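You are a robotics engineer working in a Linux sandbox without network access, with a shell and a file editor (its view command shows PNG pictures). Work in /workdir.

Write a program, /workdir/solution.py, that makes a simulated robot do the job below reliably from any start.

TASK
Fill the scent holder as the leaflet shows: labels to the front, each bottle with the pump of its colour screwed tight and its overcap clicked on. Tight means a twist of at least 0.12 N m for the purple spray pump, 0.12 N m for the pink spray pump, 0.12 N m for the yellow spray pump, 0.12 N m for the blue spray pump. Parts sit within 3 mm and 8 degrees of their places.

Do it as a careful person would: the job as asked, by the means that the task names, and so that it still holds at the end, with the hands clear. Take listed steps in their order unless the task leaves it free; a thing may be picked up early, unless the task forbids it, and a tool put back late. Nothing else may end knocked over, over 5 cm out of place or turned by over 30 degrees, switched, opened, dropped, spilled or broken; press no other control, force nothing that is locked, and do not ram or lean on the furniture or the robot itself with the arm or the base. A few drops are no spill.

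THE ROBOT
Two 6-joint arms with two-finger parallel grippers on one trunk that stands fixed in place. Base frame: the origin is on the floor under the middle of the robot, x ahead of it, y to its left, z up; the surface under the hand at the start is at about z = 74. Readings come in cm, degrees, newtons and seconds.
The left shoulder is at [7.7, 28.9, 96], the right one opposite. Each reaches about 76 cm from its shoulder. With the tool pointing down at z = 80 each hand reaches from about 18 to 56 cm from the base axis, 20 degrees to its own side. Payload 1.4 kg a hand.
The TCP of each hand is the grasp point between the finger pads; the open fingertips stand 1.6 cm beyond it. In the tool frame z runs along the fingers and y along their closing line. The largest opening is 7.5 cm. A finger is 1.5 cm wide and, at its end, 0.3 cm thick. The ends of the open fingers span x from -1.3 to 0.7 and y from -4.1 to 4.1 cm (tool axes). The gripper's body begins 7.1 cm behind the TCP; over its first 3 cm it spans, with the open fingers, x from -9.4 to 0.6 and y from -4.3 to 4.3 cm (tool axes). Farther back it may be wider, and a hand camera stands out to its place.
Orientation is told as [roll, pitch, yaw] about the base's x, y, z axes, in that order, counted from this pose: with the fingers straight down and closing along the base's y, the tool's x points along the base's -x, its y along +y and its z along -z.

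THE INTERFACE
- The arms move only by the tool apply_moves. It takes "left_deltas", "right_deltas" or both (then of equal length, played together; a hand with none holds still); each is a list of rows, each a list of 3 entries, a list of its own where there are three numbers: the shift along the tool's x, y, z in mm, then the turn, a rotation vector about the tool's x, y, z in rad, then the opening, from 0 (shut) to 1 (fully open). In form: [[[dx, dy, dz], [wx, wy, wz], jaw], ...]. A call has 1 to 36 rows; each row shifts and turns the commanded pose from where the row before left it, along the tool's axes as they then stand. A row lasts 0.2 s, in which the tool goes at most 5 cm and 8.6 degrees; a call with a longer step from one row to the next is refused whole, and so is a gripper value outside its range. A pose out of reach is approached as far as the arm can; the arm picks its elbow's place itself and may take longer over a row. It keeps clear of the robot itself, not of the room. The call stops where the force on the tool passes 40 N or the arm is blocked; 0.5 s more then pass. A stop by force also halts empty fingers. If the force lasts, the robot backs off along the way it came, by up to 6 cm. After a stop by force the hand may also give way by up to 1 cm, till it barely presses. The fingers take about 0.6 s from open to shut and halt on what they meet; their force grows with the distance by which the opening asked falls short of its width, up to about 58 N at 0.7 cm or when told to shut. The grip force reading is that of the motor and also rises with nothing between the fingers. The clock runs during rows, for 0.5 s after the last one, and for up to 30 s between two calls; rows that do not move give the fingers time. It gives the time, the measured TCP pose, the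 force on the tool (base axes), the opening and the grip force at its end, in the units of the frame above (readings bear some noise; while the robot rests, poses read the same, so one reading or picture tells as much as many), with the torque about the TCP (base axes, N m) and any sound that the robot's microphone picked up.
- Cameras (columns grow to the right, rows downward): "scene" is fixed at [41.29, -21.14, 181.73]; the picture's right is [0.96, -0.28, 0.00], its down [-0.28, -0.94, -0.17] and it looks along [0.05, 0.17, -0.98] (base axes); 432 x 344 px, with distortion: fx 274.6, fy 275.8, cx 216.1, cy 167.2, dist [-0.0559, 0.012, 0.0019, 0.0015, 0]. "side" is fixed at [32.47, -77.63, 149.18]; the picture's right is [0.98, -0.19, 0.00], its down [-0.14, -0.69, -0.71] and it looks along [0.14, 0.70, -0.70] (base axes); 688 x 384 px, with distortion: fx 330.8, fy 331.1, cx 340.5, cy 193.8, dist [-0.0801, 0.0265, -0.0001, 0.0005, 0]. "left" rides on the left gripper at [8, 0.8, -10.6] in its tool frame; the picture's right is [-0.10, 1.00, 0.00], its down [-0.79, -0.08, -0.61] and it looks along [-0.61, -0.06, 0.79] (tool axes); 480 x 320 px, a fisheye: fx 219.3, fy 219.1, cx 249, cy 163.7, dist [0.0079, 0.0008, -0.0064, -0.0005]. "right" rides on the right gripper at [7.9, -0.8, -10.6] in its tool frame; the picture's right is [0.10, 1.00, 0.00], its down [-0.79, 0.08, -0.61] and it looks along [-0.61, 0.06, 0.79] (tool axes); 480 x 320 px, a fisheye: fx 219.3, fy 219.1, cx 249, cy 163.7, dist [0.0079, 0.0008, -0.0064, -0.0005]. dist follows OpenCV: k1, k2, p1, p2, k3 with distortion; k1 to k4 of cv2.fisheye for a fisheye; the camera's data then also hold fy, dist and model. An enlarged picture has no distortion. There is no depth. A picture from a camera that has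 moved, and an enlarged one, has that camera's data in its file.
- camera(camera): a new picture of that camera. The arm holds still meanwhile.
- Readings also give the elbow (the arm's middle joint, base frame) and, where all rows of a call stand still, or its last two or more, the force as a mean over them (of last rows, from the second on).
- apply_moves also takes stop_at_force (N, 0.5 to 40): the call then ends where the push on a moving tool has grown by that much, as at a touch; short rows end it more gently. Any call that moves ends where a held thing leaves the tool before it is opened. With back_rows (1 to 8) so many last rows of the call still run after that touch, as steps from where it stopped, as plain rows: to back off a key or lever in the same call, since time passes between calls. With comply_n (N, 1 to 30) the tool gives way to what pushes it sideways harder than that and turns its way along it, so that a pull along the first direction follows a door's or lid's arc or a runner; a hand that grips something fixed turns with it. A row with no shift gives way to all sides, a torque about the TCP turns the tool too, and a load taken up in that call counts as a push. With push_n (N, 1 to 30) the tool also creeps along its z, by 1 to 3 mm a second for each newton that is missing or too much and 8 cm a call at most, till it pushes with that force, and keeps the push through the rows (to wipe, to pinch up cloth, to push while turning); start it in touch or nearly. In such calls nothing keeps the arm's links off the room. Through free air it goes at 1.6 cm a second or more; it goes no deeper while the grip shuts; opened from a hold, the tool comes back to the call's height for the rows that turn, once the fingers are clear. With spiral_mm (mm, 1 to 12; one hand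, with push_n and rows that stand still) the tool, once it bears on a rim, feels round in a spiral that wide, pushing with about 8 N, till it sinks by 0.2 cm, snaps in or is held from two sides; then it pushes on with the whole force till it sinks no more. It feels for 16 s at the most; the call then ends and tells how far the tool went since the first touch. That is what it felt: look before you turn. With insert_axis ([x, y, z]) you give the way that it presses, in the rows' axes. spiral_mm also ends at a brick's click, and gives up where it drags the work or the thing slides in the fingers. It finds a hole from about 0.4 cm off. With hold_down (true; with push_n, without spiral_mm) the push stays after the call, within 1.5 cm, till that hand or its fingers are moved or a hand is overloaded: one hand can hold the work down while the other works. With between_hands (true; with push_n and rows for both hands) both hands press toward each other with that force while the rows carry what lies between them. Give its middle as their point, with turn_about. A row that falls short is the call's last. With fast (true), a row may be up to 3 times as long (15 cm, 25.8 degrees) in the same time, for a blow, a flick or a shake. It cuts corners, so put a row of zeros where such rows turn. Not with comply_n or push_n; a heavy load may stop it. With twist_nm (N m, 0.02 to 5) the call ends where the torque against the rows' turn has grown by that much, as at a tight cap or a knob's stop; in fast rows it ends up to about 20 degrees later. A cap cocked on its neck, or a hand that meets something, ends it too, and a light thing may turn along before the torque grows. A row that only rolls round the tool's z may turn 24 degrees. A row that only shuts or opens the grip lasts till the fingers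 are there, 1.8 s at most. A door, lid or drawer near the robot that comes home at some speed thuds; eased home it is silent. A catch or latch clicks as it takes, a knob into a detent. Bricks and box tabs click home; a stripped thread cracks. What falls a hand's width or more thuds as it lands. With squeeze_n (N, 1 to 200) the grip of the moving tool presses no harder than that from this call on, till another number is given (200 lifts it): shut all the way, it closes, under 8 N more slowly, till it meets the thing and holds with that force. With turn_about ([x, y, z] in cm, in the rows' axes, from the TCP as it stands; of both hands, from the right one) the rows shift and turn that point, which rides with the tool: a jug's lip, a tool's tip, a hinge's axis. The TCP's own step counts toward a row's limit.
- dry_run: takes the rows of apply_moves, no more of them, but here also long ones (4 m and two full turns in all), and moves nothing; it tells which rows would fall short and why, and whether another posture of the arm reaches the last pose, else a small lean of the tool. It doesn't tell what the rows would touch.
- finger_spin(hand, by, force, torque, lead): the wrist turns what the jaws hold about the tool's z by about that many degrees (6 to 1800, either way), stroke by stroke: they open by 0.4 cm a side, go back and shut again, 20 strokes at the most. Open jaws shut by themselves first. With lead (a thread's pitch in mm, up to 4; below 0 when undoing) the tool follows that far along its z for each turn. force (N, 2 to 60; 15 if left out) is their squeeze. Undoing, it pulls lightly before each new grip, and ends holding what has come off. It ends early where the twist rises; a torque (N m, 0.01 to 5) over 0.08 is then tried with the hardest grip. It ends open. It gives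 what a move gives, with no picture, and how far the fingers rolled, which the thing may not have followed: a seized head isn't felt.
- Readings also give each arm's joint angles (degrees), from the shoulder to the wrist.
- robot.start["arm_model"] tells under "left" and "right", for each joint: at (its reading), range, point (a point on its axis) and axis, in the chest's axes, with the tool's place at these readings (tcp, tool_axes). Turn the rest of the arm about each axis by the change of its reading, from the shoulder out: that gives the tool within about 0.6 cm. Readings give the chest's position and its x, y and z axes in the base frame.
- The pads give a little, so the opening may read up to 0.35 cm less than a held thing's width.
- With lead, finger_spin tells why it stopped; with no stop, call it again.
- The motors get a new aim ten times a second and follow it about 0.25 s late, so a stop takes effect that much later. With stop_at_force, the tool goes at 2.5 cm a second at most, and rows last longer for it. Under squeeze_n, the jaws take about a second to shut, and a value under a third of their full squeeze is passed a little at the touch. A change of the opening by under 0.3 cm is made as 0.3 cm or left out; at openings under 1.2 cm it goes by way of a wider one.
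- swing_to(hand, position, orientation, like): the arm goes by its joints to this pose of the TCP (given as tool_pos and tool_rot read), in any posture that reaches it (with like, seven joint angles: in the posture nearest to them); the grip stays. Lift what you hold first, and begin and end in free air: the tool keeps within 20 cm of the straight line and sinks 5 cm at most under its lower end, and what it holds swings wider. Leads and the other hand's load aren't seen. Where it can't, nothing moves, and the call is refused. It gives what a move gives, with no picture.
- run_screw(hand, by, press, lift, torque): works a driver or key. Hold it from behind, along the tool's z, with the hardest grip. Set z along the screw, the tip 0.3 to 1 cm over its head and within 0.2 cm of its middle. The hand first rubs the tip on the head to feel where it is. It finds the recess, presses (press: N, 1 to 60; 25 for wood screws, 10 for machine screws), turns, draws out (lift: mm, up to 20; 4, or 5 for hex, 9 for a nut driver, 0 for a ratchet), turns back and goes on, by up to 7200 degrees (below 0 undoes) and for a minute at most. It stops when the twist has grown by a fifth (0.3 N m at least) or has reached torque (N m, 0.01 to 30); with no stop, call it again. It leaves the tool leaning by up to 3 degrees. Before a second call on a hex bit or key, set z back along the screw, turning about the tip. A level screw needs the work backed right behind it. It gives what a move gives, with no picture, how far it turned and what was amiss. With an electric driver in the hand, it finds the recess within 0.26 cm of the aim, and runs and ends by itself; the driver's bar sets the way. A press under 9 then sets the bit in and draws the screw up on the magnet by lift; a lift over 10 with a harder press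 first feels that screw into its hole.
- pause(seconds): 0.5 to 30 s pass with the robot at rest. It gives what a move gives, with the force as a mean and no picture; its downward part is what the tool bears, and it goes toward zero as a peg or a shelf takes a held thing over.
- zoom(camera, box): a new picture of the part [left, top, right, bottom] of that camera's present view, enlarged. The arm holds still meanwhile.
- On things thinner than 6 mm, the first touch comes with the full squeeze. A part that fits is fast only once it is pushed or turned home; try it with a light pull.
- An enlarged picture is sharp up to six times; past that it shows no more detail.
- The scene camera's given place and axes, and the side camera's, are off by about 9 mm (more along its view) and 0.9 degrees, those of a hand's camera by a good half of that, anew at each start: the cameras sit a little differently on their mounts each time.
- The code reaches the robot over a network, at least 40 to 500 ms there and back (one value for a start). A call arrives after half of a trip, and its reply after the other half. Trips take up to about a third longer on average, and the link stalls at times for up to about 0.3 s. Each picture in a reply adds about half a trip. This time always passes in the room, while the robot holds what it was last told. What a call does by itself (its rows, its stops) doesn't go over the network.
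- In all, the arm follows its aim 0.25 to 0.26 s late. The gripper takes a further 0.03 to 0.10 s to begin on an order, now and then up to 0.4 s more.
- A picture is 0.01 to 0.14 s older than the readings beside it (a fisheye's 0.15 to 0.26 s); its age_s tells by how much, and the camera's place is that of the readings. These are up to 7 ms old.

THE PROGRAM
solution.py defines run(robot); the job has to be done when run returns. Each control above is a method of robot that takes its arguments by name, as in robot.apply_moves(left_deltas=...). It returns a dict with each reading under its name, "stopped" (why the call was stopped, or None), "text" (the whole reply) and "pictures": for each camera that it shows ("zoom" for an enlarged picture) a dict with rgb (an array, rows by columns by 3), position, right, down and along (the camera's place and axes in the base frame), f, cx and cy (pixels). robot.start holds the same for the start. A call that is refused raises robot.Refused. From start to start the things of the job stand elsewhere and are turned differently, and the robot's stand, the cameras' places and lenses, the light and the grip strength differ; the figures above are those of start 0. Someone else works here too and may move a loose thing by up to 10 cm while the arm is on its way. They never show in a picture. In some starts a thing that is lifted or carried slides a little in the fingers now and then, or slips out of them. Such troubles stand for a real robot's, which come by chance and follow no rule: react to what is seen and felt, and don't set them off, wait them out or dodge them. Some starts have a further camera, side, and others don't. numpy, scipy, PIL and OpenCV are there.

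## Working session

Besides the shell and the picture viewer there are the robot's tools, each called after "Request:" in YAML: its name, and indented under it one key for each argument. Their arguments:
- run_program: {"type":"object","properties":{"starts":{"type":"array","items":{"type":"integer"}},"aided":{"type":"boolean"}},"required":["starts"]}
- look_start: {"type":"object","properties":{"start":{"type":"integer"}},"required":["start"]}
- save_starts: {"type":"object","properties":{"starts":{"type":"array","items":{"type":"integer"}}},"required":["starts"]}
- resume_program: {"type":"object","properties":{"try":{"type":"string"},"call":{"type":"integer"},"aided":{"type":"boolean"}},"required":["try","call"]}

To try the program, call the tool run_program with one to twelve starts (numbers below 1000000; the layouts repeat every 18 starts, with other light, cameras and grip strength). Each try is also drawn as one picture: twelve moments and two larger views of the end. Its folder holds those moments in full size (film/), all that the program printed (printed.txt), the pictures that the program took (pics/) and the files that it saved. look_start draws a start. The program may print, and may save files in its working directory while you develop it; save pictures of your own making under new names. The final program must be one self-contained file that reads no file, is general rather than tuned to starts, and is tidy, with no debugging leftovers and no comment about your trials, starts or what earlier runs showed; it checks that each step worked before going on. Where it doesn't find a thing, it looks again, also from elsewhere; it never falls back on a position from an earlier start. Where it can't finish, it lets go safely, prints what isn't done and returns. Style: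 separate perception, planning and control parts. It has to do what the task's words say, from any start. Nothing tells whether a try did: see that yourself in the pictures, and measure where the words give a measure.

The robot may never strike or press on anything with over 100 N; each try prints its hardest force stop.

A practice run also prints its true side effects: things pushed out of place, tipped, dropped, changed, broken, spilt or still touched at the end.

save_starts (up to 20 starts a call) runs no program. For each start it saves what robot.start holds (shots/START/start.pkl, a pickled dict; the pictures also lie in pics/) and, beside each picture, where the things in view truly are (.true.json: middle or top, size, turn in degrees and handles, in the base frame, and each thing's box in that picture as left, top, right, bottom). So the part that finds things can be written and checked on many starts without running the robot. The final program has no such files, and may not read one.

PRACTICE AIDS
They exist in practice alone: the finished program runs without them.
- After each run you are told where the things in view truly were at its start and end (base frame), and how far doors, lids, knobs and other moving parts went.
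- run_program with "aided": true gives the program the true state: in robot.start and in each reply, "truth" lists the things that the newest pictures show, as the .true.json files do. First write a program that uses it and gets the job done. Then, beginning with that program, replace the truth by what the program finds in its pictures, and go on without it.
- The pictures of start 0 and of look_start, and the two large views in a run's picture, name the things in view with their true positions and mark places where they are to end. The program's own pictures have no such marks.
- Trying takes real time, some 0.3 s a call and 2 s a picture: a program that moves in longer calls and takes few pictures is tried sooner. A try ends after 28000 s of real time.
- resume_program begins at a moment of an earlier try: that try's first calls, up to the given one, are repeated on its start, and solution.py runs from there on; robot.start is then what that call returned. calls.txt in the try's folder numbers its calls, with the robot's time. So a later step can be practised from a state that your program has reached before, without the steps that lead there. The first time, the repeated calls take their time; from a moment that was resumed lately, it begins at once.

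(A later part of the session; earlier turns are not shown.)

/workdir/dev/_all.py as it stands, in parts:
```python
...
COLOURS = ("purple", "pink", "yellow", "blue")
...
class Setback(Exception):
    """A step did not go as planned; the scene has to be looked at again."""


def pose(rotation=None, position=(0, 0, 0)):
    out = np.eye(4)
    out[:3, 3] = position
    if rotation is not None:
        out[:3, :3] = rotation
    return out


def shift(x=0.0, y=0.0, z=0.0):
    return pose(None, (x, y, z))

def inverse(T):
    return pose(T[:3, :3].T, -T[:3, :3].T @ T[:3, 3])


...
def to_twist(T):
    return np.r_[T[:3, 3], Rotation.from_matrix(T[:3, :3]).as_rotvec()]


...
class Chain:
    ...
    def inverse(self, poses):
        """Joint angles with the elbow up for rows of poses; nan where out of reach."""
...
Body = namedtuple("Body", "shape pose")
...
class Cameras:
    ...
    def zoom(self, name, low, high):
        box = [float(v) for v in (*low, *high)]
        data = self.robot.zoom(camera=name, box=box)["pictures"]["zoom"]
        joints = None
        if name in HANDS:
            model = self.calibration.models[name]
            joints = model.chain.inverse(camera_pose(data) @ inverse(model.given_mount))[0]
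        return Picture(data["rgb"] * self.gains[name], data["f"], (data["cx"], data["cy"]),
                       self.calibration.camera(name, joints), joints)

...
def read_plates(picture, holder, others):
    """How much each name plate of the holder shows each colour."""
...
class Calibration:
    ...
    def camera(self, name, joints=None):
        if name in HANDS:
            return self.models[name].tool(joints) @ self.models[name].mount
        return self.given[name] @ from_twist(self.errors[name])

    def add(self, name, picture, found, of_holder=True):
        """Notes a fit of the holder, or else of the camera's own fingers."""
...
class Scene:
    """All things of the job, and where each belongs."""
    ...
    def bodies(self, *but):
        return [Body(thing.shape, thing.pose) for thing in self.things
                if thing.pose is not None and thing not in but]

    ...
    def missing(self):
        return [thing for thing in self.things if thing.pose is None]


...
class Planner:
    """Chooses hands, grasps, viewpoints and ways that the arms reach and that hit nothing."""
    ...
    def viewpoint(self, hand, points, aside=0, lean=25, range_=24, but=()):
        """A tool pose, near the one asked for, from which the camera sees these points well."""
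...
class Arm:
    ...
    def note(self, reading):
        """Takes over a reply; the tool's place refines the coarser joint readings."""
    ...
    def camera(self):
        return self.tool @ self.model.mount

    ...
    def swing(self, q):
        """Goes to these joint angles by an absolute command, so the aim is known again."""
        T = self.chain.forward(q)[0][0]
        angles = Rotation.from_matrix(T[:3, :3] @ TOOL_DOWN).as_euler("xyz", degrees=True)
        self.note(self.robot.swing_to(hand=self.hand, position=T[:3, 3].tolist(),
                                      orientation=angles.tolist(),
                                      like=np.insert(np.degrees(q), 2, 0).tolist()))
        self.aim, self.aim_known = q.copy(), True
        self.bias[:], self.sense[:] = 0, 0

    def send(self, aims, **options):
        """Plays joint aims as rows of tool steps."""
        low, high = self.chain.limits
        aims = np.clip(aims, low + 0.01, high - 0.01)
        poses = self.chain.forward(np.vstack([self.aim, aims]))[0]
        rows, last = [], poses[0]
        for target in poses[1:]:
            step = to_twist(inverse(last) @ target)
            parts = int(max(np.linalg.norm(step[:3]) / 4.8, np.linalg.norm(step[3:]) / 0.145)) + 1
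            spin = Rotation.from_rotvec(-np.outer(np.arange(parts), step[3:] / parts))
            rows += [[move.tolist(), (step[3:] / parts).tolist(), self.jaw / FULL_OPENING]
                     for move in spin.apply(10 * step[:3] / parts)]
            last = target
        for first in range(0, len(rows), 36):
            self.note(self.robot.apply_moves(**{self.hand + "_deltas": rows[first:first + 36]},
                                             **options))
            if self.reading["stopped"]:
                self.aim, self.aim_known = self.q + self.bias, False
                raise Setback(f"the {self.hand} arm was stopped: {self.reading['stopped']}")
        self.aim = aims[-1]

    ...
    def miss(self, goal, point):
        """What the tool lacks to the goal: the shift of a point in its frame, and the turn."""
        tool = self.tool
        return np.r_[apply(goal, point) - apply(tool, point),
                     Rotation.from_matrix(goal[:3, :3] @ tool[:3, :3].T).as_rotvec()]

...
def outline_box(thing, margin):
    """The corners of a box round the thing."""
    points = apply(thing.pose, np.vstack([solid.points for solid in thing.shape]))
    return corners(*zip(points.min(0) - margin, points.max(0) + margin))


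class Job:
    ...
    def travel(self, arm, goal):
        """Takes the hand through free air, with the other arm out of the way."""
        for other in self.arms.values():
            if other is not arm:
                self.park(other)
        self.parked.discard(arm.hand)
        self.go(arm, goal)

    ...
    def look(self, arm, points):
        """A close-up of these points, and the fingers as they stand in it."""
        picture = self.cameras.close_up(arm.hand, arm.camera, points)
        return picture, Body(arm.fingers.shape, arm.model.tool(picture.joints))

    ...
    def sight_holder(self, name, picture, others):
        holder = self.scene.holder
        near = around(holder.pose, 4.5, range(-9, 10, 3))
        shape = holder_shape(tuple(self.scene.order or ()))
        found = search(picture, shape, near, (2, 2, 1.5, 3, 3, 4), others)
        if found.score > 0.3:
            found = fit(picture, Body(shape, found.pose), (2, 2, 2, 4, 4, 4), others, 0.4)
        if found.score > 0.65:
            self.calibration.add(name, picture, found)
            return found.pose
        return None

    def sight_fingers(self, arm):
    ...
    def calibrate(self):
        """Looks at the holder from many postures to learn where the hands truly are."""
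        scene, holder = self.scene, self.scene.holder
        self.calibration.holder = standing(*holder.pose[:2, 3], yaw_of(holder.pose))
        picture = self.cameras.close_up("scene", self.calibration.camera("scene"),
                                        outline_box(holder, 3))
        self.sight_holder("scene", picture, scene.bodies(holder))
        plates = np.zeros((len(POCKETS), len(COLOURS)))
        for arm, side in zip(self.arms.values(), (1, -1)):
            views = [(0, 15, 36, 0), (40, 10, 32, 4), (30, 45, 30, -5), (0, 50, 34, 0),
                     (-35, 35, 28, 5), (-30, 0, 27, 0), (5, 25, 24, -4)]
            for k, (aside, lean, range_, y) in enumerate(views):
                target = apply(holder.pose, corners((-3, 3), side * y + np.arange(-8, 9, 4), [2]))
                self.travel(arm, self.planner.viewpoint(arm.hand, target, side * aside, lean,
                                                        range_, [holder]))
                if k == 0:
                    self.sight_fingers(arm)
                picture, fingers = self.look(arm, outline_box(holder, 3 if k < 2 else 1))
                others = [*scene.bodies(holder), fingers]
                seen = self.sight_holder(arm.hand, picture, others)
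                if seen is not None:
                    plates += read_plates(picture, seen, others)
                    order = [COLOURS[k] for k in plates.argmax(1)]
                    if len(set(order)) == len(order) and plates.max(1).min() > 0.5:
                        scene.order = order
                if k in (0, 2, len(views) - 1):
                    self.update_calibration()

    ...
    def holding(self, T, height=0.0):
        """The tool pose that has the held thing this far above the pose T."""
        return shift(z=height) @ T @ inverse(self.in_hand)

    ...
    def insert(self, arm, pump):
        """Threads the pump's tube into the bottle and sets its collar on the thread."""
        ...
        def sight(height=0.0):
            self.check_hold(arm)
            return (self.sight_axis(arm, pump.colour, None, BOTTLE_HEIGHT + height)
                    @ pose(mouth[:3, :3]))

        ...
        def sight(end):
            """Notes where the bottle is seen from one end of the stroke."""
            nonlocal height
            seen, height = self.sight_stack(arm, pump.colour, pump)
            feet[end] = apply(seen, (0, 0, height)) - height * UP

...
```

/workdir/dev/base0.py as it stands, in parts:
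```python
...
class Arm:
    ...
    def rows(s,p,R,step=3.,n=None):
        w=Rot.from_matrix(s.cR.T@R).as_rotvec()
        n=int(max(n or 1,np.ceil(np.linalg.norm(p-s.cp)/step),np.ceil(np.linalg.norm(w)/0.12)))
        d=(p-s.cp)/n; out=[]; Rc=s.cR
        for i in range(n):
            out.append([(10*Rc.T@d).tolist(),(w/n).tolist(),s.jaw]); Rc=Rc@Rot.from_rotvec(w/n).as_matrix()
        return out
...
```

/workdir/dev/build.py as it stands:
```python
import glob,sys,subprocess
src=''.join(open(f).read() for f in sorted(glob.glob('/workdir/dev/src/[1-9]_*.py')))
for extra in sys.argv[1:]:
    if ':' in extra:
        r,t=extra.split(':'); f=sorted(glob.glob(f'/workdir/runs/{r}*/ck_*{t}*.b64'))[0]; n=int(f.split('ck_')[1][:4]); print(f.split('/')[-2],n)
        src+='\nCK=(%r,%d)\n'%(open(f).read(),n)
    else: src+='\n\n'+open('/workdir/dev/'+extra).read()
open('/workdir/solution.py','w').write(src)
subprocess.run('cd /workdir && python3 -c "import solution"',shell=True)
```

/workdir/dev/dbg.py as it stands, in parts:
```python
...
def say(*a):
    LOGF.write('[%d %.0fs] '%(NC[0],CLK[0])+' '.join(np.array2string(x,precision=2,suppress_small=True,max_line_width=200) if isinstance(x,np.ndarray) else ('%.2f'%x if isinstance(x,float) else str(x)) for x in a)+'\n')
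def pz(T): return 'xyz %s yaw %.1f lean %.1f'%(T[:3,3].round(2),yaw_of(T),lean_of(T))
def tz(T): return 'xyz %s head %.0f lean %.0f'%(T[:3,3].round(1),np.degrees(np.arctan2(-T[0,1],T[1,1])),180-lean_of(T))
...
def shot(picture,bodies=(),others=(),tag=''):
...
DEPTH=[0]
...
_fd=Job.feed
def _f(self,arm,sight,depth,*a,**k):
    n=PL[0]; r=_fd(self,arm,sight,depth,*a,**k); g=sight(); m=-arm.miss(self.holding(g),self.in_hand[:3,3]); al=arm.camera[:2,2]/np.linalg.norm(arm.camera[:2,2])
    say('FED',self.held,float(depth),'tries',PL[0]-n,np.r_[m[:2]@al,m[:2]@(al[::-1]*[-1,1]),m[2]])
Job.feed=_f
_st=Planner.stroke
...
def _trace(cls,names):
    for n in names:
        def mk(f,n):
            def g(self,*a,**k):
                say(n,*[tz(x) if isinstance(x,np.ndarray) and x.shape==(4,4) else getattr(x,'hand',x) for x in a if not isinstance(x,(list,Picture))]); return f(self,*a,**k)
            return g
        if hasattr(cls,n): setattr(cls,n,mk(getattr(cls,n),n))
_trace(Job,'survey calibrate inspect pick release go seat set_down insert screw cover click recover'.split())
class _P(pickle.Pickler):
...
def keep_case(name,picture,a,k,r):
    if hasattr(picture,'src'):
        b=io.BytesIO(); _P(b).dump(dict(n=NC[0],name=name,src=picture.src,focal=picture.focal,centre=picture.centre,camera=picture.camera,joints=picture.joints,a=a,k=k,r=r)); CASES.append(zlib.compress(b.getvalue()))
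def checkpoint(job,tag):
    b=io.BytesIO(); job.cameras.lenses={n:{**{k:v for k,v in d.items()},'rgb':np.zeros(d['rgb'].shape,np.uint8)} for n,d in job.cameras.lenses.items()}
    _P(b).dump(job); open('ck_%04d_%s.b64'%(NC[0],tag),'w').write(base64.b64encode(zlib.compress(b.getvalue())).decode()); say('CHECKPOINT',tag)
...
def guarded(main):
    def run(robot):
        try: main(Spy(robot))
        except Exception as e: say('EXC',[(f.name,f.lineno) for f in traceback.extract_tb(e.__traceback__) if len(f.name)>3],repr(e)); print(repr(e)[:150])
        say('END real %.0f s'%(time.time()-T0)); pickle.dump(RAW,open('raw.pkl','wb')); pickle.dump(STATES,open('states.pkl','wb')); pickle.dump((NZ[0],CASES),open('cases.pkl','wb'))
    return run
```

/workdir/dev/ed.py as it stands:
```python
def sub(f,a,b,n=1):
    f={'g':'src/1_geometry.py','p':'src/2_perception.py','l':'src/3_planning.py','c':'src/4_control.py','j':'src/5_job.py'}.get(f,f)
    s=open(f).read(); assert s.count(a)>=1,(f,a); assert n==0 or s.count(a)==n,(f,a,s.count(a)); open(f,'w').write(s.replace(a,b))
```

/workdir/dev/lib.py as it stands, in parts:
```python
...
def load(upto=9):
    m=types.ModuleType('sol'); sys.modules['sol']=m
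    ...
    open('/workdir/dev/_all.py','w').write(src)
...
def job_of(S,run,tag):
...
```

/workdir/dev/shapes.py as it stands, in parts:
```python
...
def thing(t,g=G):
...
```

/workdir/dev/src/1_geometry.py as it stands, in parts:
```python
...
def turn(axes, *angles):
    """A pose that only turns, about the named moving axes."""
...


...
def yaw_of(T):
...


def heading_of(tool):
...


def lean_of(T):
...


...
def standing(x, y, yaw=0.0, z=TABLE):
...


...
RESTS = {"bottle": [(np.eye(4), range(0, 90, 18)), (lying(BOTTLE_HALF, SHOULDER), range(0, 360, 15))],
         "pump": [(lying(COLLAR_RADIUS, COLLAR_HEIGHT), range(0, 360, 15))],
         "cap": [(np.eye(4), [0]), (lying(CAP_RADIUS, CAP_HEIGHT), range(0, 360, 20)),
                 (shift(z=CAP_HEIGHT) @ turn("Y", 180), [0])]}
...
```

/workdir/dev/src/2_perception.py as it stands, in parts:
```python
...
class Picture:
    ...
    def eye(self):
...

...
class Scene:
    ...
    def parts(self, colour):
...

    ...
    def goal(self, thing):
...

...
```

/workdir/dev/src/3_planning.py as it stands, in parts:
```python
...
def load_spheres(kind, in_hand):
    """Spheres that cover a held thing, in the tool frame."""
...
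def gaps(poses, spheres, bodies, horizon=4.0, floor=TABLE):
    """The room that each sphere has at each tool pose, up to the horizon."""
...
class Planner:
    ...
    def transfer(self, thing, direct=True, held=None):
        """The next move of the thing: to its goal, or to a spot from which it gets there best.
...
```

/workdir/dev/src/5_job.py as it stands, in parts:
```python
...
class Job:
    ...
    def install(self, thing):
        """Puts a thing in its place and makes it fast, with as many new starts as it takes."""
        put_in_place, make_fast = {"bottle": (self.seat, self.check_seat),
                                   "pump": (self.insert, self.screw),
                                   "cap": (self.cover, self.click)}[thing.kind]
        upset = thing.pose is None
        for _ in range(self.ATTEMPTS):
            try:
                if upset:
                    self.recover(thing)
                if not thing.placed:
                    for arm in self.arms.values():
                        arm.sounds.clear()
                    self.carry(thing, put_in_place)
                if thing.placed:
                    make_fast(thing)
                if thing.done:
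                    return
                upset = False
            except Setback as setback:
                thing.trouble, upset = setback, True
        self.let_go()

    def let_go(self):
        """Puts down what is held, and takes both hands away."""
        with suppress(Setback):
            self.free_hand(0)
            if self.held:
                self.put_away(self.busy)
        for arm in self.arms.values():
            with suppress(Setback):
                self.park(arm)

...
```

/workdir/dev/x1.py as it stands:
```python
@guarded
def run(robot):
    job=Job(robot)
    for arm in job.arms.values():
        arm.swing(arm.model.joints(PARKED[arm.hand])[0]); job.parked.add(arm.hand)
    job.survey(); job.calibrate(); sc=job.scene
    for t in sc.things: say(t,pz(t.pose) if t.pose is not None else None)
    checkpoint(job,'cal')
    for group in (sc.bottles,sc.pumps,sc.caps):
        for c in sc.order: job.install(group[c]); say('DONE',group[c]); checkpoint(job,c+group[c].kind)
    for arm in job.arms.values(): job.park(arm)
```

```bash
cd /workdir/dev; cp -r src src_bak4; cat > e3.py <<'EOF'
from ed import sub
sub('g','''    """A step did not go as planned; the scene has to be looked at again."""
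''','''    """A step did not go as planned; the scene has to be looked at again."""


# A fit to a picture that shows too little may also fail in its arithmetic.
TROUBLE = (Setback, ValueError, cv2.error)


def ask(robot, control, **arguments):
    try:
        return getattr(robot, control)(**arguments)
    except robot.Refused as refusal:
        raise Setback(f"{control} was refused: {refusal}") from refusal
''')
sub('p','''self.robot.zoom(camera=name, box=box)''','''ask(self.robot, "zoom", camera=name, box=box)''')
sub('c','''        self.note(self.robot.swing_to(hand=self.hand, position=T[:3, 3].tolist(),
                                      orientation=angles.tolist(),
                                      like=np.insert(np.degrees(q), 2, 0).tolist()))
''','''        self.note(ask(self.robot, "swing_to", hand=self.hand, position=T[:3, 3].tolist(),
                      orientation=angles.tolist(), like=np.insert(np.degrees(q), 2, 0).tolist()))
''')
sub('c','''            self.note(self.robot.apply_moves(**{self.hand + "_deltas": rows[first:first + 36]},
                                             **options))
''','''            options[self.hand + "_deltas"] = rows[first:first + 36]
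            self.note(ask(self.robot, "apply_moves", **options))
''')
sub('j','''                self.travel(arm, self.planner.viewpoint(arm.hand, target, side * aside, lean,
                                                        range_, [holder]))
                if k == 0:
                    self.sight_fingers(arm)
                picture, fingers = self.look(arm, outline_box(holder, 3 if k < 2 else 1))
                others = [*scene.bodies(holder), fingers]
                seen = self.sight_holder(arm.hand, picture, others)
                if seen is not None:
                    plates += read_plates(picture, seen, others)
                    order = [COLOURS[k] for k in plates.argmax(1)]
                    if len(set(order)) == len(order) and plates.max(1).min() > 0.5:
                        scene.order = order
                if k in (0, 2, len(views) - 1):
''','''                with suppress(*TROUBLE):
                    self.travel(arm, self.planner.viewpoint(arm.hand, target, side * aside, lean,
                                                            range_, [holder]))
                    picture, fingers = self.look(arm, outline_box(holder, 3 if k < 2 else 1))
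                    others = [*scene.bodies(holder), fingers]
                    plates += read_plates(picture, self.sight_holder(arm.hand, picture, others),
                                          others)
                order = [COLOURS[best] for best in plates.argmax(1)]
                if len(set(order)) == len(order) and plates.max(1).min() > 0.5:
                    scene.order = order
                if k == 0:
                    self.sight_fingers(arm)
                if k in (0, 2, len(views) - 1):
''')
sub('j','''        if found.score > 0.65:
            self.calibration.add(name, picture, found)
            return found.pose
        return None
''','''        if found.score < 0.65:
            raise Setback("the holder does not show well")
        self.calibration.add(name, picture, found)
        return found.pose
''')
sub('j','''        self.sight_holder("scene", picture, scene.bodies(holder))
''','''        with suppress(*TROUBLE):
            self.sight_holder("scene", picture, scene.bodies(holder))
''')
sub('j','''            except Setback as setback:
                thing.trouble, upset = setback, True
''','''            except TROUBLE as trouble:
                thing.trouble, upset = str(trouble), True
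''')
sub('j','with suppress(Setback):','with suppress(*TROUBLE):',2)
sub('j','''    except Setback as setback:
        print(f"Stopped: {setback}.")''','''    except TROUBLE as trouble:
        print(f"Stopped: {trouble}.")''')

sub('dbg.py','''    n=PL[0]; r=_fd(self,arm,sight,depth,*a,**k); g=sight(); m=-arm.miss(self.holding(g),self.in_hand[:3,3]); al=arm.camera[:2,2]/np.linalg.norm(arm.camera[:2,2])
    say('FED',self.held,float(depth),'tries',PL[0]-n,np.r_[m[:2]@al,m[:2]@(al[::-1]*[-1,1]),m[2]])
''','''    n=PL[0]; r=_fd(self,arm,sight,depth,*a,**k)
    say('FED',self.held,float(depth),'tries',PL[0]-n,r); return r
''')
sub('dbg.py',"_trace(Job,'survey calibrate inspect pick release go seat set_down insert screw cover click recover'.split())",
"""_trace(Job,'calibrate inspect pick release go seat check_seat set_down put_away insert screw cover click recover find spot withdraw let_go'.split())
_si=Setback.__init__
def _sb(self,*a):
    _si(self,*a); say('SETBACK',*a,[f.name for f in traceback.extract_stack()[:-1] if len(f.name)>3 and f.name not in ('main','<module>')][-4:])
Setback.__init__=_sb
_fh=fit_held
def fit_held(picture,body,tool,others,leeway):
    DEPTH[0]+=1
    try: r=_fh(picture,body,tool,others,leeway)
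    finally: DEPTH[0]-=1
    keep_case('held',picture,(body,tool,others,leeway),{},r); shot(picture,[Body(body.shape,r.pose)],others,'held %.2f'%r.score)
    d=to_twist(inverse(inverse(tool)@body.pose)@inverse(tool)@r.pose)
    say('    held',leeway,float(r.score),d[:3],np.degrees(d[3:]),pz(r.pose)); return r
_tf=Planner.transfer
def _t(self,thing,*a):
    r=_tf(self,thing,*a); say('PLAN',thing,pz(thing.pose),r.hand,tz(thing.pose@r.grasp),'final' if r.final else pz(r.goal)); return r
Planner.transfer=_t
_rv=Scene.review
def _r(self,picture,things,*a,**k):
    old=[t.pose for t in things]; DEPTH[0]+=1
    try: _rv(self,picture,things,*a,**k)
    finally: DEPTH[0]-=1
    for t,o in zip(things,old):
        if t.pose is not o: say('MOVED',t,pz(o),'->',pz(t.pose)); shot(picture,[Body(t.shape,t.pose)],(),'moved')
Scene.review=_r
_sv=Scene.survey
def _v(self,picture,*a,**k):
    m=self.missing(); _sv(self,picture,*a,**k); say('SURVEY',[str(t) for t in m if t.pose is not None],'missing',[str(t) for t in self.missing()])
Scene.survey=_v
_in=Job.install
def _i(self,thing):
    say('INSTALL',thing); _in(self,thing); say('DONE' if thing.done else 'FAILED',thing,thing.trouble); checkpoint(self,thing.colour+thing.kind)
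Job.install=_i
_rc=Job.recover
def _rr(self,thing):
    say('TROUBLE',thing,thing.trouble); checkpoint(self,'rec'); return _rc(self,thing)
Job.recover=_rr
_pp=Job.prepare
def _ppp(self):
    _pp(self)
    for t in self.scene.things: say(t,pz(t.pose) if t.pose is not None else None)
    checkpoint(self,'cal')
Job.prepare=_ppp""")
open('x1.py','w').write('run=guarded(run)\n')
EOF
python3 e3.py && python3 build.py dbg.py x1.py; cat lg.sh ov.sh; ls /workdir/runs/037*/ | head -30; python3 -m pyflakes _all.py 2>&1 | head
```

```text
#!/bin/bash
# lg.sh run from to : log lines between call numbers (v as 4th argument: with fits)
cd /workdir/runs/$1*; awk -v a=$2 -v b=$3 '/^\[/{n=substr($1,2)+0} n>=a&&n<=b' log.txt | if [ "$4" = v ]; then cat; else grep -v " fit \| search "; fi | sed 's/\[ */[/g; s/  */ /g' | cut -c1-150
#!/bin/bash
# ov.sh dir from to [cols scale]
cd /workdir/runs/$1*; python3 /workdir/dev/mont.py ${4:-5} ${5:-0.7} $(ls o*.jpg | awk -v a=$2 -v b=$3 '{n=substr($0,2,4)+0; if(n>=a&&n<=b)print}' | head -${6:-20})
/workdir/runs/037_start0/:
calls.txt
cases.pkl
ck_0055_cal.b64
ck_0104_purplebottle.b64
ck_0188_pinkbottle.b64
ck_0302_yellowbottle.b64
ck_0357_bluebottle.b64
ck_0494_purplepump.b64
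ck_0633_pinkpump.b64
ck_0788_yellowpump.b64
ck_0921_bluepump.b64
ck_0991_purplecap.b64
ck_1076_pinkcap.b64
ck_1152_yellowcap.b64
ck_1217_bluecap.b64
film
film.png
log.txt
o0012_001.jpg
o0012_002.jpg
o0021_003.jpg
o0021_004.jpg
o0023_005.jpg
o0023_006.jpg
o0025_007.jpg
o0025_008.jpg
o0027_009.jpg
o0027_010.jpg
o0029_011.jpg
python3.13: No module named pyflakes
```

```bash
cd /workdir/dev; cat > t22.py <<'EOF'
import lib,time,numpy as np,sys,copy
S=lib.load()
from sol import *
def tz(T): return 'xyz %s head %.0f lean %.0f'%(T[:3,3].round(1),heading_of(T),180-lean_of(T))
def pz(T): return 'xyz %s yaw %.0f lean %.0f'%(T[:3,3].round(1),yaw_of(T),lean_of(T))
for st in range(6):
    job=lib.job_of(S,'037_start%d'%st,'cal'); sc=job.scene
    print('start',st,sc.order)
    for step in range(3):
        for c in sc.order:
            t=sc.parts(c)[step]
            if step==0: t.label_odds=np.array([8.,0,0,0])
            for k in range(4):
                t0=time.time()
                try: p=job.planner.transfer(t)
                except Setback as e: print('  FAIL',t,e); break
                print('  ',t,pz(t.pose),p.hand,tz(t.pose@p.grasp),'|',('final '+(tz(p.goal@p.grasp) if step==0 else '')) if p.final else pz(p.goal),'%.1fs'%(time.time()-t0))
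                t.pose=p.goal
                if p.final: break
            t.pose=sc.goal(t); t.placed=t.done=True
EOF
python3 t22.py
```

```text
start 0 ['purple', 'pink', 'yellow', 'blue']
   purple bottle xyz [49. 33. 74.] yaw -6 lean 0 left xyz [49.  32.8 80.5] head 84 lean 10 | final xyz [46.3  4.7 81.3] head 0 lean 10 0.0s
   pink bottle xyz [58.7  9.9 74. ] yaw 77 lean 0 left xyz [58.2 10.  80.4] head -13 lean 30 | xyz [32. -6. 74.] yaw -45 lean 0 1.6s
   pink bottle xyz [32. -6. 74.] yaw -45 lean 0 right xyz [32.2 -6.2 80.5] head 135 lean 15 | final xyz [46.4 -2.7 81.3] head 90 lean 15 0.0s
   yellow bottle xyz [37.3 13.2 74. ] yaw 14 lean 0 right xyz [37.4 12.9 80.4] head 104 lean 25 | final xyz [46.  -9.7 81.2] head 0 lean 25 0.0s
   blue bottle xyz [49.4 22.4 74. ] yaw 70 lean 0 left xyz [49.4 22.4 80.5] head 70 lean 0 | xyz [32. -6. 74.] yaw -150 lean 0 2.3s
   blue bottle xyz [32. -6. 74.] yaw -150 lean 0 right xyz [32.  -6.  80.5] head 30 lean 0 | final xyz [ 46.4 -16.9  81.3] head 90 lean 0 0.0s
   purple pump xyz [ 53.4 -47.3  81.4] yaw 83 lean 0 right xyz [ 53.  -47.2  83.4] head -17 lean 25 | final  0.2s
   pink pump xyz [ 54.9 -36.1  81.4] yaw 84 lean 0 right xyz [ 54.6 -36.   83.5] head -16 lean 20 | final  0.1s
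   yellow pump xyz [ 52.5 -52.6  81.4] yaw 82 lean 0 right xyz [ 52.3 -52.5  83.5] head -28 lean 20 | final  0.1s
   blue pump xyz [ 54.1 -41.6  81.4] yaw 84 lean 0 right xyz [ 53.9 -41.6  83.5] head -16 lean 15 | final  0.1s
   purple cap xyz [ 52.3 -28.9  74. ] yaw -0 lean 0 right xyz [ 52.3 -28.6  76.7] head -90 lean 25 | final  0.2s
   pink cap xyz [ 39.4 -48.1  74. ] yaw 0 lean 0 right xyz [ 39.3 -47.8  76.8] head -70 lean 15 | final  0.1s
   yellow cap xyz [ 57.3 -22.   74. ] yaw -1 lean 0 right xyz [ 57.1 -22.   76.8] head 9 lean 15 | final  0.1s
   blue cap xyz [ 33.8 -36.   74. ] yaw 0 lean 0 right xyz [ 33.7 -36.1  76.8] head 50 lean 10 | final  0.1s
start 1 ['purple', 'pink', 'yellow', 'blue']
   purple bottle xyz [67.3 29.7 74. ] yaw 1 lean 0 left xyz [66.8 29.7 80.3] head 1 lean 40 | xyz [32. -6. 74.] yaw -75 lean 0 2.1s
   purple bottle xyz [32. -6. 74.] yaw -75 lean 0 left xyz [31.8 -6.1 80.5] head 15 lean 15 | final xyz [48.5  5.1 81.3] head 0 lean 15 0.0s
   pink bottle xyz [40.9 13.5 74. ] yaw 1 lean 0 right xyz [40.9 13.  80.4] head 91 lean 30 | final xyz [48.3 -2.1 81.2] head 0 lean 30 0.0s
   yellow bottle xyz [41.  26.6 74. ] yaw 72 lean 0 left xyz [41.  26.6 80.5] head 72 lean 0 | xyz [32.  6. 74.] yaw -75 lean 0 3.0s
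   yellow bottle xyz [32.  6. 74.] yaw -75 lean 0 right xyz [32.1  5.7 80.4] head 105 lean 20 | final xyz [48.8 -9.6 81.2] head 90 lean 20 0.0s
   blue bottle xyz [48.  16.9 74. ] yaw 3 lean 0 left xyz [47.9 16.9 80.5] head 3 lean 10 | xyz [32. -6. 74.] yaw -75 lean 0 3.2s
   blue bottle xyz [32. -6. 74.] yaw -75 lean 0 right xyz [32.1 -6.2 80.5] head 105 lean 15 | final xyz [ 48.8 -16.7  81.3] head 90 lean 15 0.0s
   purple pump xyz [ 58.6 -42.1  81.4] yaw 108 lean 0 right xyz [ 58.1 -42.2  83.4] head 8 lean 30 | final  0.1s
   pink pump xyz [ 54.9 -31.5  81.4] yaw 108 lean 0 right xyz [ 54.5 -31.6  83.4] head 18 lean 25 | final  0.1s
   yellow pump xyz [ 60.  -47.3  81.4] yaw 108 lean 0 right xyz [ 59.5 -47.2  83.4] head -12 lean 30 | final  0.1s
   blue pump xyz [ 56.7 -36.8  81.4] yaw 109 lean 0 right xyz [ 56.4 -36.8  83.4] head -1 lean 20 | final  0.1s
   purple cap xyz [ 40.  -37.8  74. ] yaw 1 lean 0 right xyz [ 39.7 -38.1  76.7] head 41 lean 30 | final  0.1s
   pink cap xyz [ 34.9 -41.2  74. ] yaw 1 lean 0 right xyz [ 34.9 -40.9  76.7] head -99 lean 20 | final  0.1s
   yellow cap xyz [ 44.2 -30.7  74. ] yaw 0 lean 0 right xyz [ 43.9 -30.6  76.8] head -10 lean 15 | final  0.1s
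   blue cap xyz [ 42.5 -43.7  74. ] yaw 1 lean 0 right xyz [ 42.3 -43.6  76.8] head -29 lean 15 | final  0.1s
start 2 ['purple', 'pink', 'yellow', 'blue']
   purple bottle xyz [62.2 30.  74. ] yaw -5 lean 0 left xyz [61.8 30.  80.4] head -5 lean 25 | final xyz [49.1  9.4 81.2] head -91 lean 25 0.0s
   pink bottle xyz [36.3 24.9 74. ] yaw -5 lean 0 left xyz [36.3 24.6 80.4] head 85 lean 20 | final xyz [48.7  1.8 81.2] head -1 lean 20 0.0s
   yellow bottle xyz [53.9 32.5 74. ] yaw 50 lean 0 left xyz [53.7 32.6 80.5] head -40 lean 15 | xyz [32.  0. 74.] yaw -45 lean 0 1.9s
   yellow bottle xyz [32.  0. 74.] yaw -45 lean 0 right xyz [32.2 -0.2 80.4] head 135 lean 20 | final xyz [48.9 -5.7 81.2] head 89 lean 20 0.0s
   blue bottle xyz [47.  21.8 74. ] yaw 78 lean 0 left xyz [46.9 21.8 80.5] head -12 lean 10 | xyz [32.  6. 74.] yaw -45 lean 0 2.1s
   blue bottle xyz [32.  6. 74.] yaw -45 lean 0 right xyz [32.1  5.9 80.5] head 135 lean 10 | final xyz [ 48.8 -12.8  81.3] head 89 lean 10 0.0s
   purple pump xyz [ 58.9 -31.9  81.4] yaw 92 lean 0 right xyz [ 58.4 -32.   83.3] head 12 lean 35 | final  0.1s
   pink pump xyz [ 58.9 -20.5  81.4] yaw 93 lean 0 right xyz [ 58.6 -20.6  83.4] head 13 lean 25 | final  0.1s
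   yellow pump xyz [ 59.  -37.5  81.4] yaw 92 lean 0 right xyz [ 58.7 -37.6  83.4] head 12 lean 25 | final  0.1s
   blue pump xyz [ 59.1 -26.2  81.4] yaw 93 lean 0 right xyz [ 58.7 -26.3  83.4] head 13 lean 25 | final  0.1s
   purple cap xyz [ 41.3 -27.2  74. ] yaw -0 lean 0 right xyz [ 40.9 -26.9  76.7] head -30 lean 30 | final  0.1s
   pink cap xyz [ 35.2 -35.6  74. ] yaw -2 lean 0 right xyz [ 35.1 -35.9  76.7] head 78 lean 25 | final  0.1s
   yellow cap xyz [ 38.2 -15.8  74. ] yaw -1 lean 0 right xyz [ 38.  -15.9  76.8] head 39 lean 15 | final  0.1s
   blue cap xyz [ 36.7 -27.2  74. ] yaw 0 lean 0 right xyz [ 36.7 -27.5  76.8] head 90 lean 15 | final  0.1s
start 3 ['purple', 'pink', 'yellow', 'blue']
   purple bottle xyz [57.5 32.9 74. ] yaw 60 lean 0 left xyz [57.3 32.5 80.4] head 60 lean 25 | final xyz [47.8  5.4 81.2] head -90 lean 25 0.0s
   pink bottle xyz [44.1 19.4 74. ] yaw 53 lean 0 left xyz [43.9 19.1 80.4] head 53 lean 20 | final xyz [47.9 -1.8 81.2] head -90 lean 20 0.0s
   yellow bottle xyz [35.1 15.2 74. ] yaw 34 lean 0 right xyz [35.4 14.8 80.4] head 124 lean 30 | final xyz [47.5 -9.4 81.2] head 0 lean 30 0.0s
   blue bottle xyz [60.3 21.4 74. ] yaw 77 lean 0 left xyz [59.9 21.5 80.4] head -13 lean 25 | xyz [32. -6. 74.] yaw -45 lean 0 2.5s
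   blue bottle xyz [32. -6. 74.] yaw -45 lean 0 right xyz [32.1 -6.1 80.5] head 135 lean 10 | final xyz [ 47.9 -16.7  81.3] head 90 lean 10 0.0s
   purple pump xyz [ 56.7 -41.7  81.4] yaw 94 lean 0 right xyz [ 56.3 -41.7  83.3] head 4 lean 30 | final  0.1s
   pink pump xyz [ 56.  -30.4  81.4] yaw 95 lean 0 right xyz [ 55.7 -30.4  83.4] head 5 lean 20 | final  0.1s
   yellow pump xyz [ 57.5 -47.4  81.4] yaw 96 lean 0 right xyz [ 57.2 -47.3  83.4] head -14 lean 25 | final  0.1s
   blue pump xyz [ 56.2 -36.1  81.4] yaw 96 lean 0 right xyz [ 55.9 -36.1  83.4] head 6 lean 20 | final  0.1s
   purple cap xyz [ 38.6 -36.1  74. ] yaw -1 lean 0 right xyz [ 38.4 -36.3  76.7] head 49 lean 25 | final  0.1s
   pink cap xyz [ 37.7 -42.5  74. ] yaw -0 lean 0 right xyz [ 37.5 -42.2  76.7] head -60 lean 20 | final  0.1s
   yellow cap xyz [ 38.3 -15.8  74. ] yaw 1 lean 0 right xyz [ 38.3 -16.   76.8] head 91 lean 15 | final  0.2s
   blue cap xyz [ 43.  -34.2  74. ] yaw -0 lean 0 right xyz [ 42.8 -34.2  76.8] head -0 lean 10 | final  0.1s
start 4 ['purple', 'pink', 'yellow', 'blue']
   purple bottle xyz [61.5 31.8 74. ] yaw -5 lean 0 left xyz [61.1 31.8 80.4] head -5 lean 25 | final xyz [48.  10.8 81.2] head -89 lean 25 0.0s
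   pink bottle xyz [38.5 21.8 74. ] yaw 61 lean 0 left xyz [38.4 21.7 80.5] head 61 lean 10 | final xyz [48.1  3.4 81.3] head -89 lean 10 0.0s
   yellow bottle xyz [42.8 29.6 74. ] yaw 65 lean 0 left xyz [42.7 29.3 80.4] head 65 lean 25 | final xyz [48.2 -3.6 81.2] head -89 lean 25 0.0s
   blue bottle xyz [49.4 21.3 74. ] yaw 53 lean 0 left xyz [49.4 21.4 80.5] head -37 lean 5 | xyz [32.  0. 74.] yaw -45 lean 0 2.7s
   blue bottle xyz [32.  0. 74.] yaw -45 lean 0 right xyz [32.2 -0.2 80.5] head 135 lean 15 | final xyz [ 48.3 -11.4  81.3] head 91 lean 15 0.0s
   purple pump xyz [ 56.4 -37.2  81.4] yaw 101 lean 0 right xyz [ 55.9 -37.2  83.3] head 1 lean 35 | final  0.1s
   pink pump xyz [ 54.  -26.1  81.4] yaw 102 lean 0 right xyz [ 53.6 -26.2  83.4] head 12 lean 30 | final  0.1s
   yellow pump xyz [ 57.4 -42.6  81.4] yaw 102 lean 0 right xyz [ 57.  -42.6  83.4] head 2 lean 25 | final  0.1s
   blue pump xyz [ 55.1 -31.6  81.4] yaw 101 lean 0 right xyz [ 54.8 -31.6  83.4] head 1 lean 20 | final  0.1s
   purple cap xyz [ 39.3 -33.1  74. ] yaw -0 lean 0 right xyz [ 39.3 -32.6  76.6] head -90 lean 35 | final  0.1s
   pink cap xyz [ 33.6 -44.1  74. ] yaw 0 lean 0 right xyz [ 33.7 -43.7  76.7] head -110 lean 25 | final  0.2s
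   yellow cap xyz [ 38.4 -26.2  74. ] yaw -1 lean 0 right xyz [ 38.2 -25.9  76.7] head -51 lean 20 | final  0.1s
   blue cap xyz [ 33.3 -32.4  74. ] yaw 0 lean 0 right xyz [ 33.3 -32.1  76.8] head -100 lean 15 | final  0.1s
start 5 ['purple', 'pink', 'yellow', 'blue']
   purple bottle xyz [57.7 30.5 74. ] yaw 27 lean 0 left xyz [57.4 30.4 80.4] head 27 lean 20 | final xyz [47.7 10.4 81.2] head -90 lean 20 0.0s
   pink bottle xyz [39.4 21.1 74. ] yaw -1 lean 0 left xyz [39.2 21.1 80.5] head -1 lean 10 | final xyz [47.7  3.  81.3] head -90 lean 10 0.0s
   yellow bottle xyz [37.  36.4 74. ] yaw 34 lean 0 left xyz [36.7 36.2 80.4] head 34 lean 25 | final xyz [47.7 -3.9 81.2] head -90 lean 25 0.0s
   blue bottle xyz [47.7 25.3 74. ] yaw 27 lean 0 left xyz [47.7 25.3 80.5] head -63 lean 0 | xyz [32.  0. 74.] yaw 135 lean 0 2.4s
   blue bottle xyz [32.  0. 74.] yaw 135 lean 0 right xyz [31.8  0.2 80.5] head -45 lean 15 | final xyz [ 47.7 -11.8  81.3] head 90 lean 15 0.0s
   purple pump xyz [ 58.3 -39.2  81.4] yaw 115 lean 0 right xyz [ 57.8 -39.4  83.3] head 15 lean 35 | final  0.1s
   pink pump xyz [ 53.2 -29.   81.4] yaw 116 lean 0 right xyz [ 52.9 -29.2  83.4] head 26 lean 25 | final  0.1s
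   yellow pump xyz [ 60.8 -43.9  81.4] yaw 115 lean 0 right xyz [ 60.3 -44.   83.3] head 15 lean 35 | final  0.1s
   blue pump xyz [ 55.8 -34.   81.4] yaw 115 lean 0 right xyz [ 55.5 -34.1  83.4] head 25 lean 20 | final  0.1s
   purple cap xyz [ 37.6 -19.9  74. ] yaw 0 lean 0 left xyz [ 37.3 -19.5  76.7] head -60 lean 30 | final  0.1s
   pink cap xyz [ 34.5 -37.9  74. ] yaw -0 lean 0 right xyz [ 34.6 -37.5  76.7] head -100 lean 25 | final  0.2s
   yellow cap xyz [ 51.2 -19.3  74. ] yaw -1 lean 0 right xyz [ 50.9 -19.3  76.7] head 9 lean 20 | final  0.1s
   blue cap xyz [ 35.5 -28.7  74. ] yaw -0 lean 0 right xyz [ 35.5 -28.5  76.8] head -90 lean 15 | final  0.1s
```

```bash
cd /workdir/dev; cat > t23.py <<'EOF'
import lib,time,numpy as np,sys,copy
S=lib.load()
from sol import *
def tz(T): return 'xyz %s head %.0f lean %.0f'%(T[:3,3].round(1),heading_of(T),180-lean_of(T))
def pz(T): return 'xyz %s yaw %.0f lean %.0f'%(T[:3,3].round(1),yaw_of(T),lean_of(T))
rng=np.random.default_rng(0)
for step,tag,ri in ((0,'purplebottle',1),(1,'purplepump',0),(2,'purplecap',1),(2,'purplecap',2)):
    for trial in range(7):
        job=lib.job_of(S,'037_start0',tag); sc=job.scene
        t=sc.parts('pink')[step]
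        while 1:
            xy=rng.uniform([30,-45 if step else -15],[62,10 if step else 40])
            t.pose=standing(*xy,rng.uniform(0,360))@RESTS[t.kind][ri][0]
            if step==0 and ri==1: t.pose=t.pose@turn('Z',90*rng.integers(4))
            if gaps(t.pose[None],load_spheres(t.kind,np.eye(4)),sc.bodies(t),floor=0).min()>0.5: break
        t.label_odds=np.array([8.,0,0,0]); print(t,pz(t.pose),'axis',t.pose[:3,2].round(2))
        for k in range(5):
            t0=time.time()
            try: p=job.planner.transfer(t)
            except Setback as e: print('    FAIL',t,e); break
            print('    ',p.hand,tz(t.pose@p.grasp),'|',('final '+(tz(p.goal@p.grasp))) if p.final else pz(p.goal),'%.1fs'%(time.time()-t0))
            t.pose=p.goal
            if p.final: break
EOF
python3 t23.py
```

```text
pink bottle xyz [59.1 37.6 76.1] yaw -142 lean 90 axis [-0.78 -0.62  0.  ]
     left xyz [54.2 33.7 76.7] head 38 lean 45 | xyz [ 32. -12.  74.] yaw -135 lean 0 2.2s
     right xyz [ 31.8 -12.2  80.5] head 45 lean 15 | final xyz [46.4 -2.7 81.3] head 90 lean 15 0.0s
pink bottle xyz [49.8 16.4 76.1] yaw 67 lean 90 axis [ 0.92 -0.4   0.  ]
    FAIL pink bottle no hand can bring the pink bottle to its place
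pink bottle xyz [26.3 31.3 76.1] yaw -78 lean 90 axis [0.98 0.21 0.  ]
     left xyz [32.1 32.6 76.9] head 12 lean 25 | final xyz [45.6 -2.5 80.8] head 0 lean 65 0.0s
pink bottle xyz [36.3 25.  76.1] yaw -37 lean 90 axis [-0.6 -0.8  0. ]
    FAIL pink bottle no hand can bring the pink bottle to its place
pink bottle xyz [38.4 40.3 76.1] yaw 144 lean 90 axis [ 0.99 -0.12  0.  ]
    FAIL pink bottle no hand can bring the pink bottle to its place
pink bottle xyz [38.2 25.3 76.1] yaw -81 lean 90 axis [-0.99 -0.16  0.  ]
     right xyz [32.  24.3 76.7] head 9 lean 50 | xyz [ 42. -30.  74.] yaw 165 lean 0 2.3s
     right xyz [ 41.8 -29.9  80.5] head -15 lean 15 | final xyz [46.4 -2.7 81.3] head 90 lean 15 0.0s
pink bottle xyz [33.9 17.3 76.1] yaw -60 lean 90 axis [0.86 0.5  0.  ]
    FAIL pink bottle no hand can bring the pink bottle to its place
pink pump xyz [56.6 -2.5 75.4] yaw 86 lean 90 axis [0.07 1.   0.  ]
     left xyz [56.7 -0.7 76. ] head 86 lean 40 | final xyz [46.4 -1.8 85.1] head -90 lean 50 0.1s
pink pump xyz [ 34.6 -19.5  75.4] yaw -73 lean 90 axis [ 0.29 -0.96  0.  ]
     right xyz [ 35.  -21.   76.2] head -73 lean 25 | final xyz [46.4 -1.7 84.9] head -90 lean 65 0.1s
pink pump xyz [ 38.  -42.6  75.4] yaw 146 lean 90 axis [-0.83  0.56  0.  ]
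     right xyz [ 37.  -41.9  76.2] head -34 lean 5 | xyz [32.7 -5.6 75.4] yaw -150 lean 90 1.2s
     left xyz [31.3 -6.4 76.2] head -150 lean 25 | final xyz [46.4 -1.7 84.9] head -90 lean 65 0.1s
pink pump xyz [ 37.  -39.6  75.4] yaw -151 lean 90 axis [-0.88 -0.48  0.  ]
     right xyz [ 35.5 -40.5  76.1] head -151 lean 35 | final xyz [46.4 -1.7 85. ] head -90 lean 55 1.2s
pink pump xyz [39.3 -8.8 75.4] yaw 72 lean 90 axis [0.31 0.95 0.  ]
     right xyz [39.5 -8.3 76. ] head 72 lean 45 | xyz [31.3 11.6 75.4] yaw 30 lean 90 1.3s
     left xyz [32.7 12.4 76.2] head 30 lean 25 | final xyz [46.4 -1.7 84.9] head -90 lean 65 0.1s
pink pump xyz [ 61.2 -17.9  75.4] yaw 153 lean 90 axis [-0.89  0.45  0.  ]
    FAIL pink pump no hand can bring the pink pump to its place
pink pump xyz [33.  -4.6 75.4] yaw -26 lean 90 axis [ 0.9  -0.44  0.  ]
     left xyz [34.  -5.1 76.2] head -26 lean 5 | xyz [32.7 -5.6 75.4] yaw -150 lean 90 1.3s
     left xyz [31.3 -6.4 76.2] head -150 lean 25 | final xyz [46.4 -1.7 84.9] head -90 lean 65 0.1s
pink cap xyz [ 60.  -43.1  75.2] yaw -49 lean 90 axis [ 0.65 -0.76  0.  ]
    FAIL pink cap no hand can bring the pink cap to its place
pink cap xyz [60.5  6.4 75.2] yaw 54 lean 90 axis [0.59 0.8  0.  ]
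    FAIL pink cap no hand can bring the pink cap to its place
pink cap xyz [60.5  5.3 75.2] yaw -64 lean 90 axis [ 0.44 -0.9   0.  ]
     left xyz [61.   4.1 75.9] head -64 lean 40 | xyz [35.9 10.9 75.2] yaw 45 lean 90 3.2s
     left xyz [37.6 12.6 76.1] head 45 lean 25 | final xyz [46.4 -1.7 87.2] head -90 lean 65 0.1s
pink cap xyz [ 44.9 -30.8  75.2] yaw -71 lean 90 axis [ 0.32 -0.95  0.  ]
     right xyz [ 45.4 -32.4  76.1] head -71 lean 15 | xyz [30.6 11.6 75.2] yaw 15 lean 90 2.9s
     left xyz [32.8 12.2 76.1] head 15 lean 25 | final xyz [46.4 -1.7 87.2] head -90 lean 65 0.1s
pink cap xyz [ 61.  -30.   75.2] yaw -166 lean 90 axis [-0.97 -0.24  0.  ]
    FAIL pink cap no hand can bring the pink cap to its place
pink cap xyz [ 51.9 -11.5  75.2] yaw 10 lean 90 axis [0.98 0.18 0.  ]
     right xyz [ 53.7 -11.2  76.1] head 10 lean 10 | xyz [30.6 11.6 75.2] yaw 15 lean 90 3.2s
     left xyz [32.8 12.2 76.1] head 15 lean 25 | final xyz [46.4 -1.7 87.2] head -90 lean 65 0.1s
pink cap xyz [ 37.1 -30.7  75.2] yaw -40 lean 90 axis [ 0.76 -0.65  0.  ]
     right xyz [ 38.6 -32.   76.1] head -40 lean 0 | xyz [ 30.6 -30.4  75.2] yaw 15 lean 90 3.0s
     right xyz [ 32.8 -29.8  76.1] head 15 lean 25 | final xyz [46.4 -1.7 87.2] head -90 lean 65 0.1s
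pink cap xyz [ 37.2 -38.1  77. ] yaw -76 lean 180 axis [-0.  0. -1.]
    FAIL pink cap no hand can bring the pink cap to its place
pink cap xyz [ 47.9 -29.1  77. ] yaw -31 lean 180 axis [-0.  0. -1.]
    FAIL pink cap no hand can bring the pink cap to its place
pink cap xyz [ 56.2 -10.5  77. ] yaw 165 lean 180 axis [ 0. -0. -1.]
    FAIL pink cap no hand can bring the pink cap to its place
pink cap xyz [ 59.1 -42.6  77. ] yaw 116 lean 180 axis [ 0. -0. -1.]
    FAIL pink cap no hand can bring the pink cap to its place
pink cap xyz [ 41.7 -40.7  77. ] yaw 55 lean 180 axis [-0. -0. -1.]
    FAIL pink cap no hand can bring the pink cap to its place
pink cap xyz [38.8 -6.4 77. ] yaw 160 lean 180 axis [ 0. -0. -1.]
    FAIL pink cap no hand can bring the pink cap to its place
pink cap xyz [34.1  2.6 77. ] yaw -159 lean 180 axis [ 0.  0. -1.]
    FAIL pink cap no hand can bring the pink cap to its place
```

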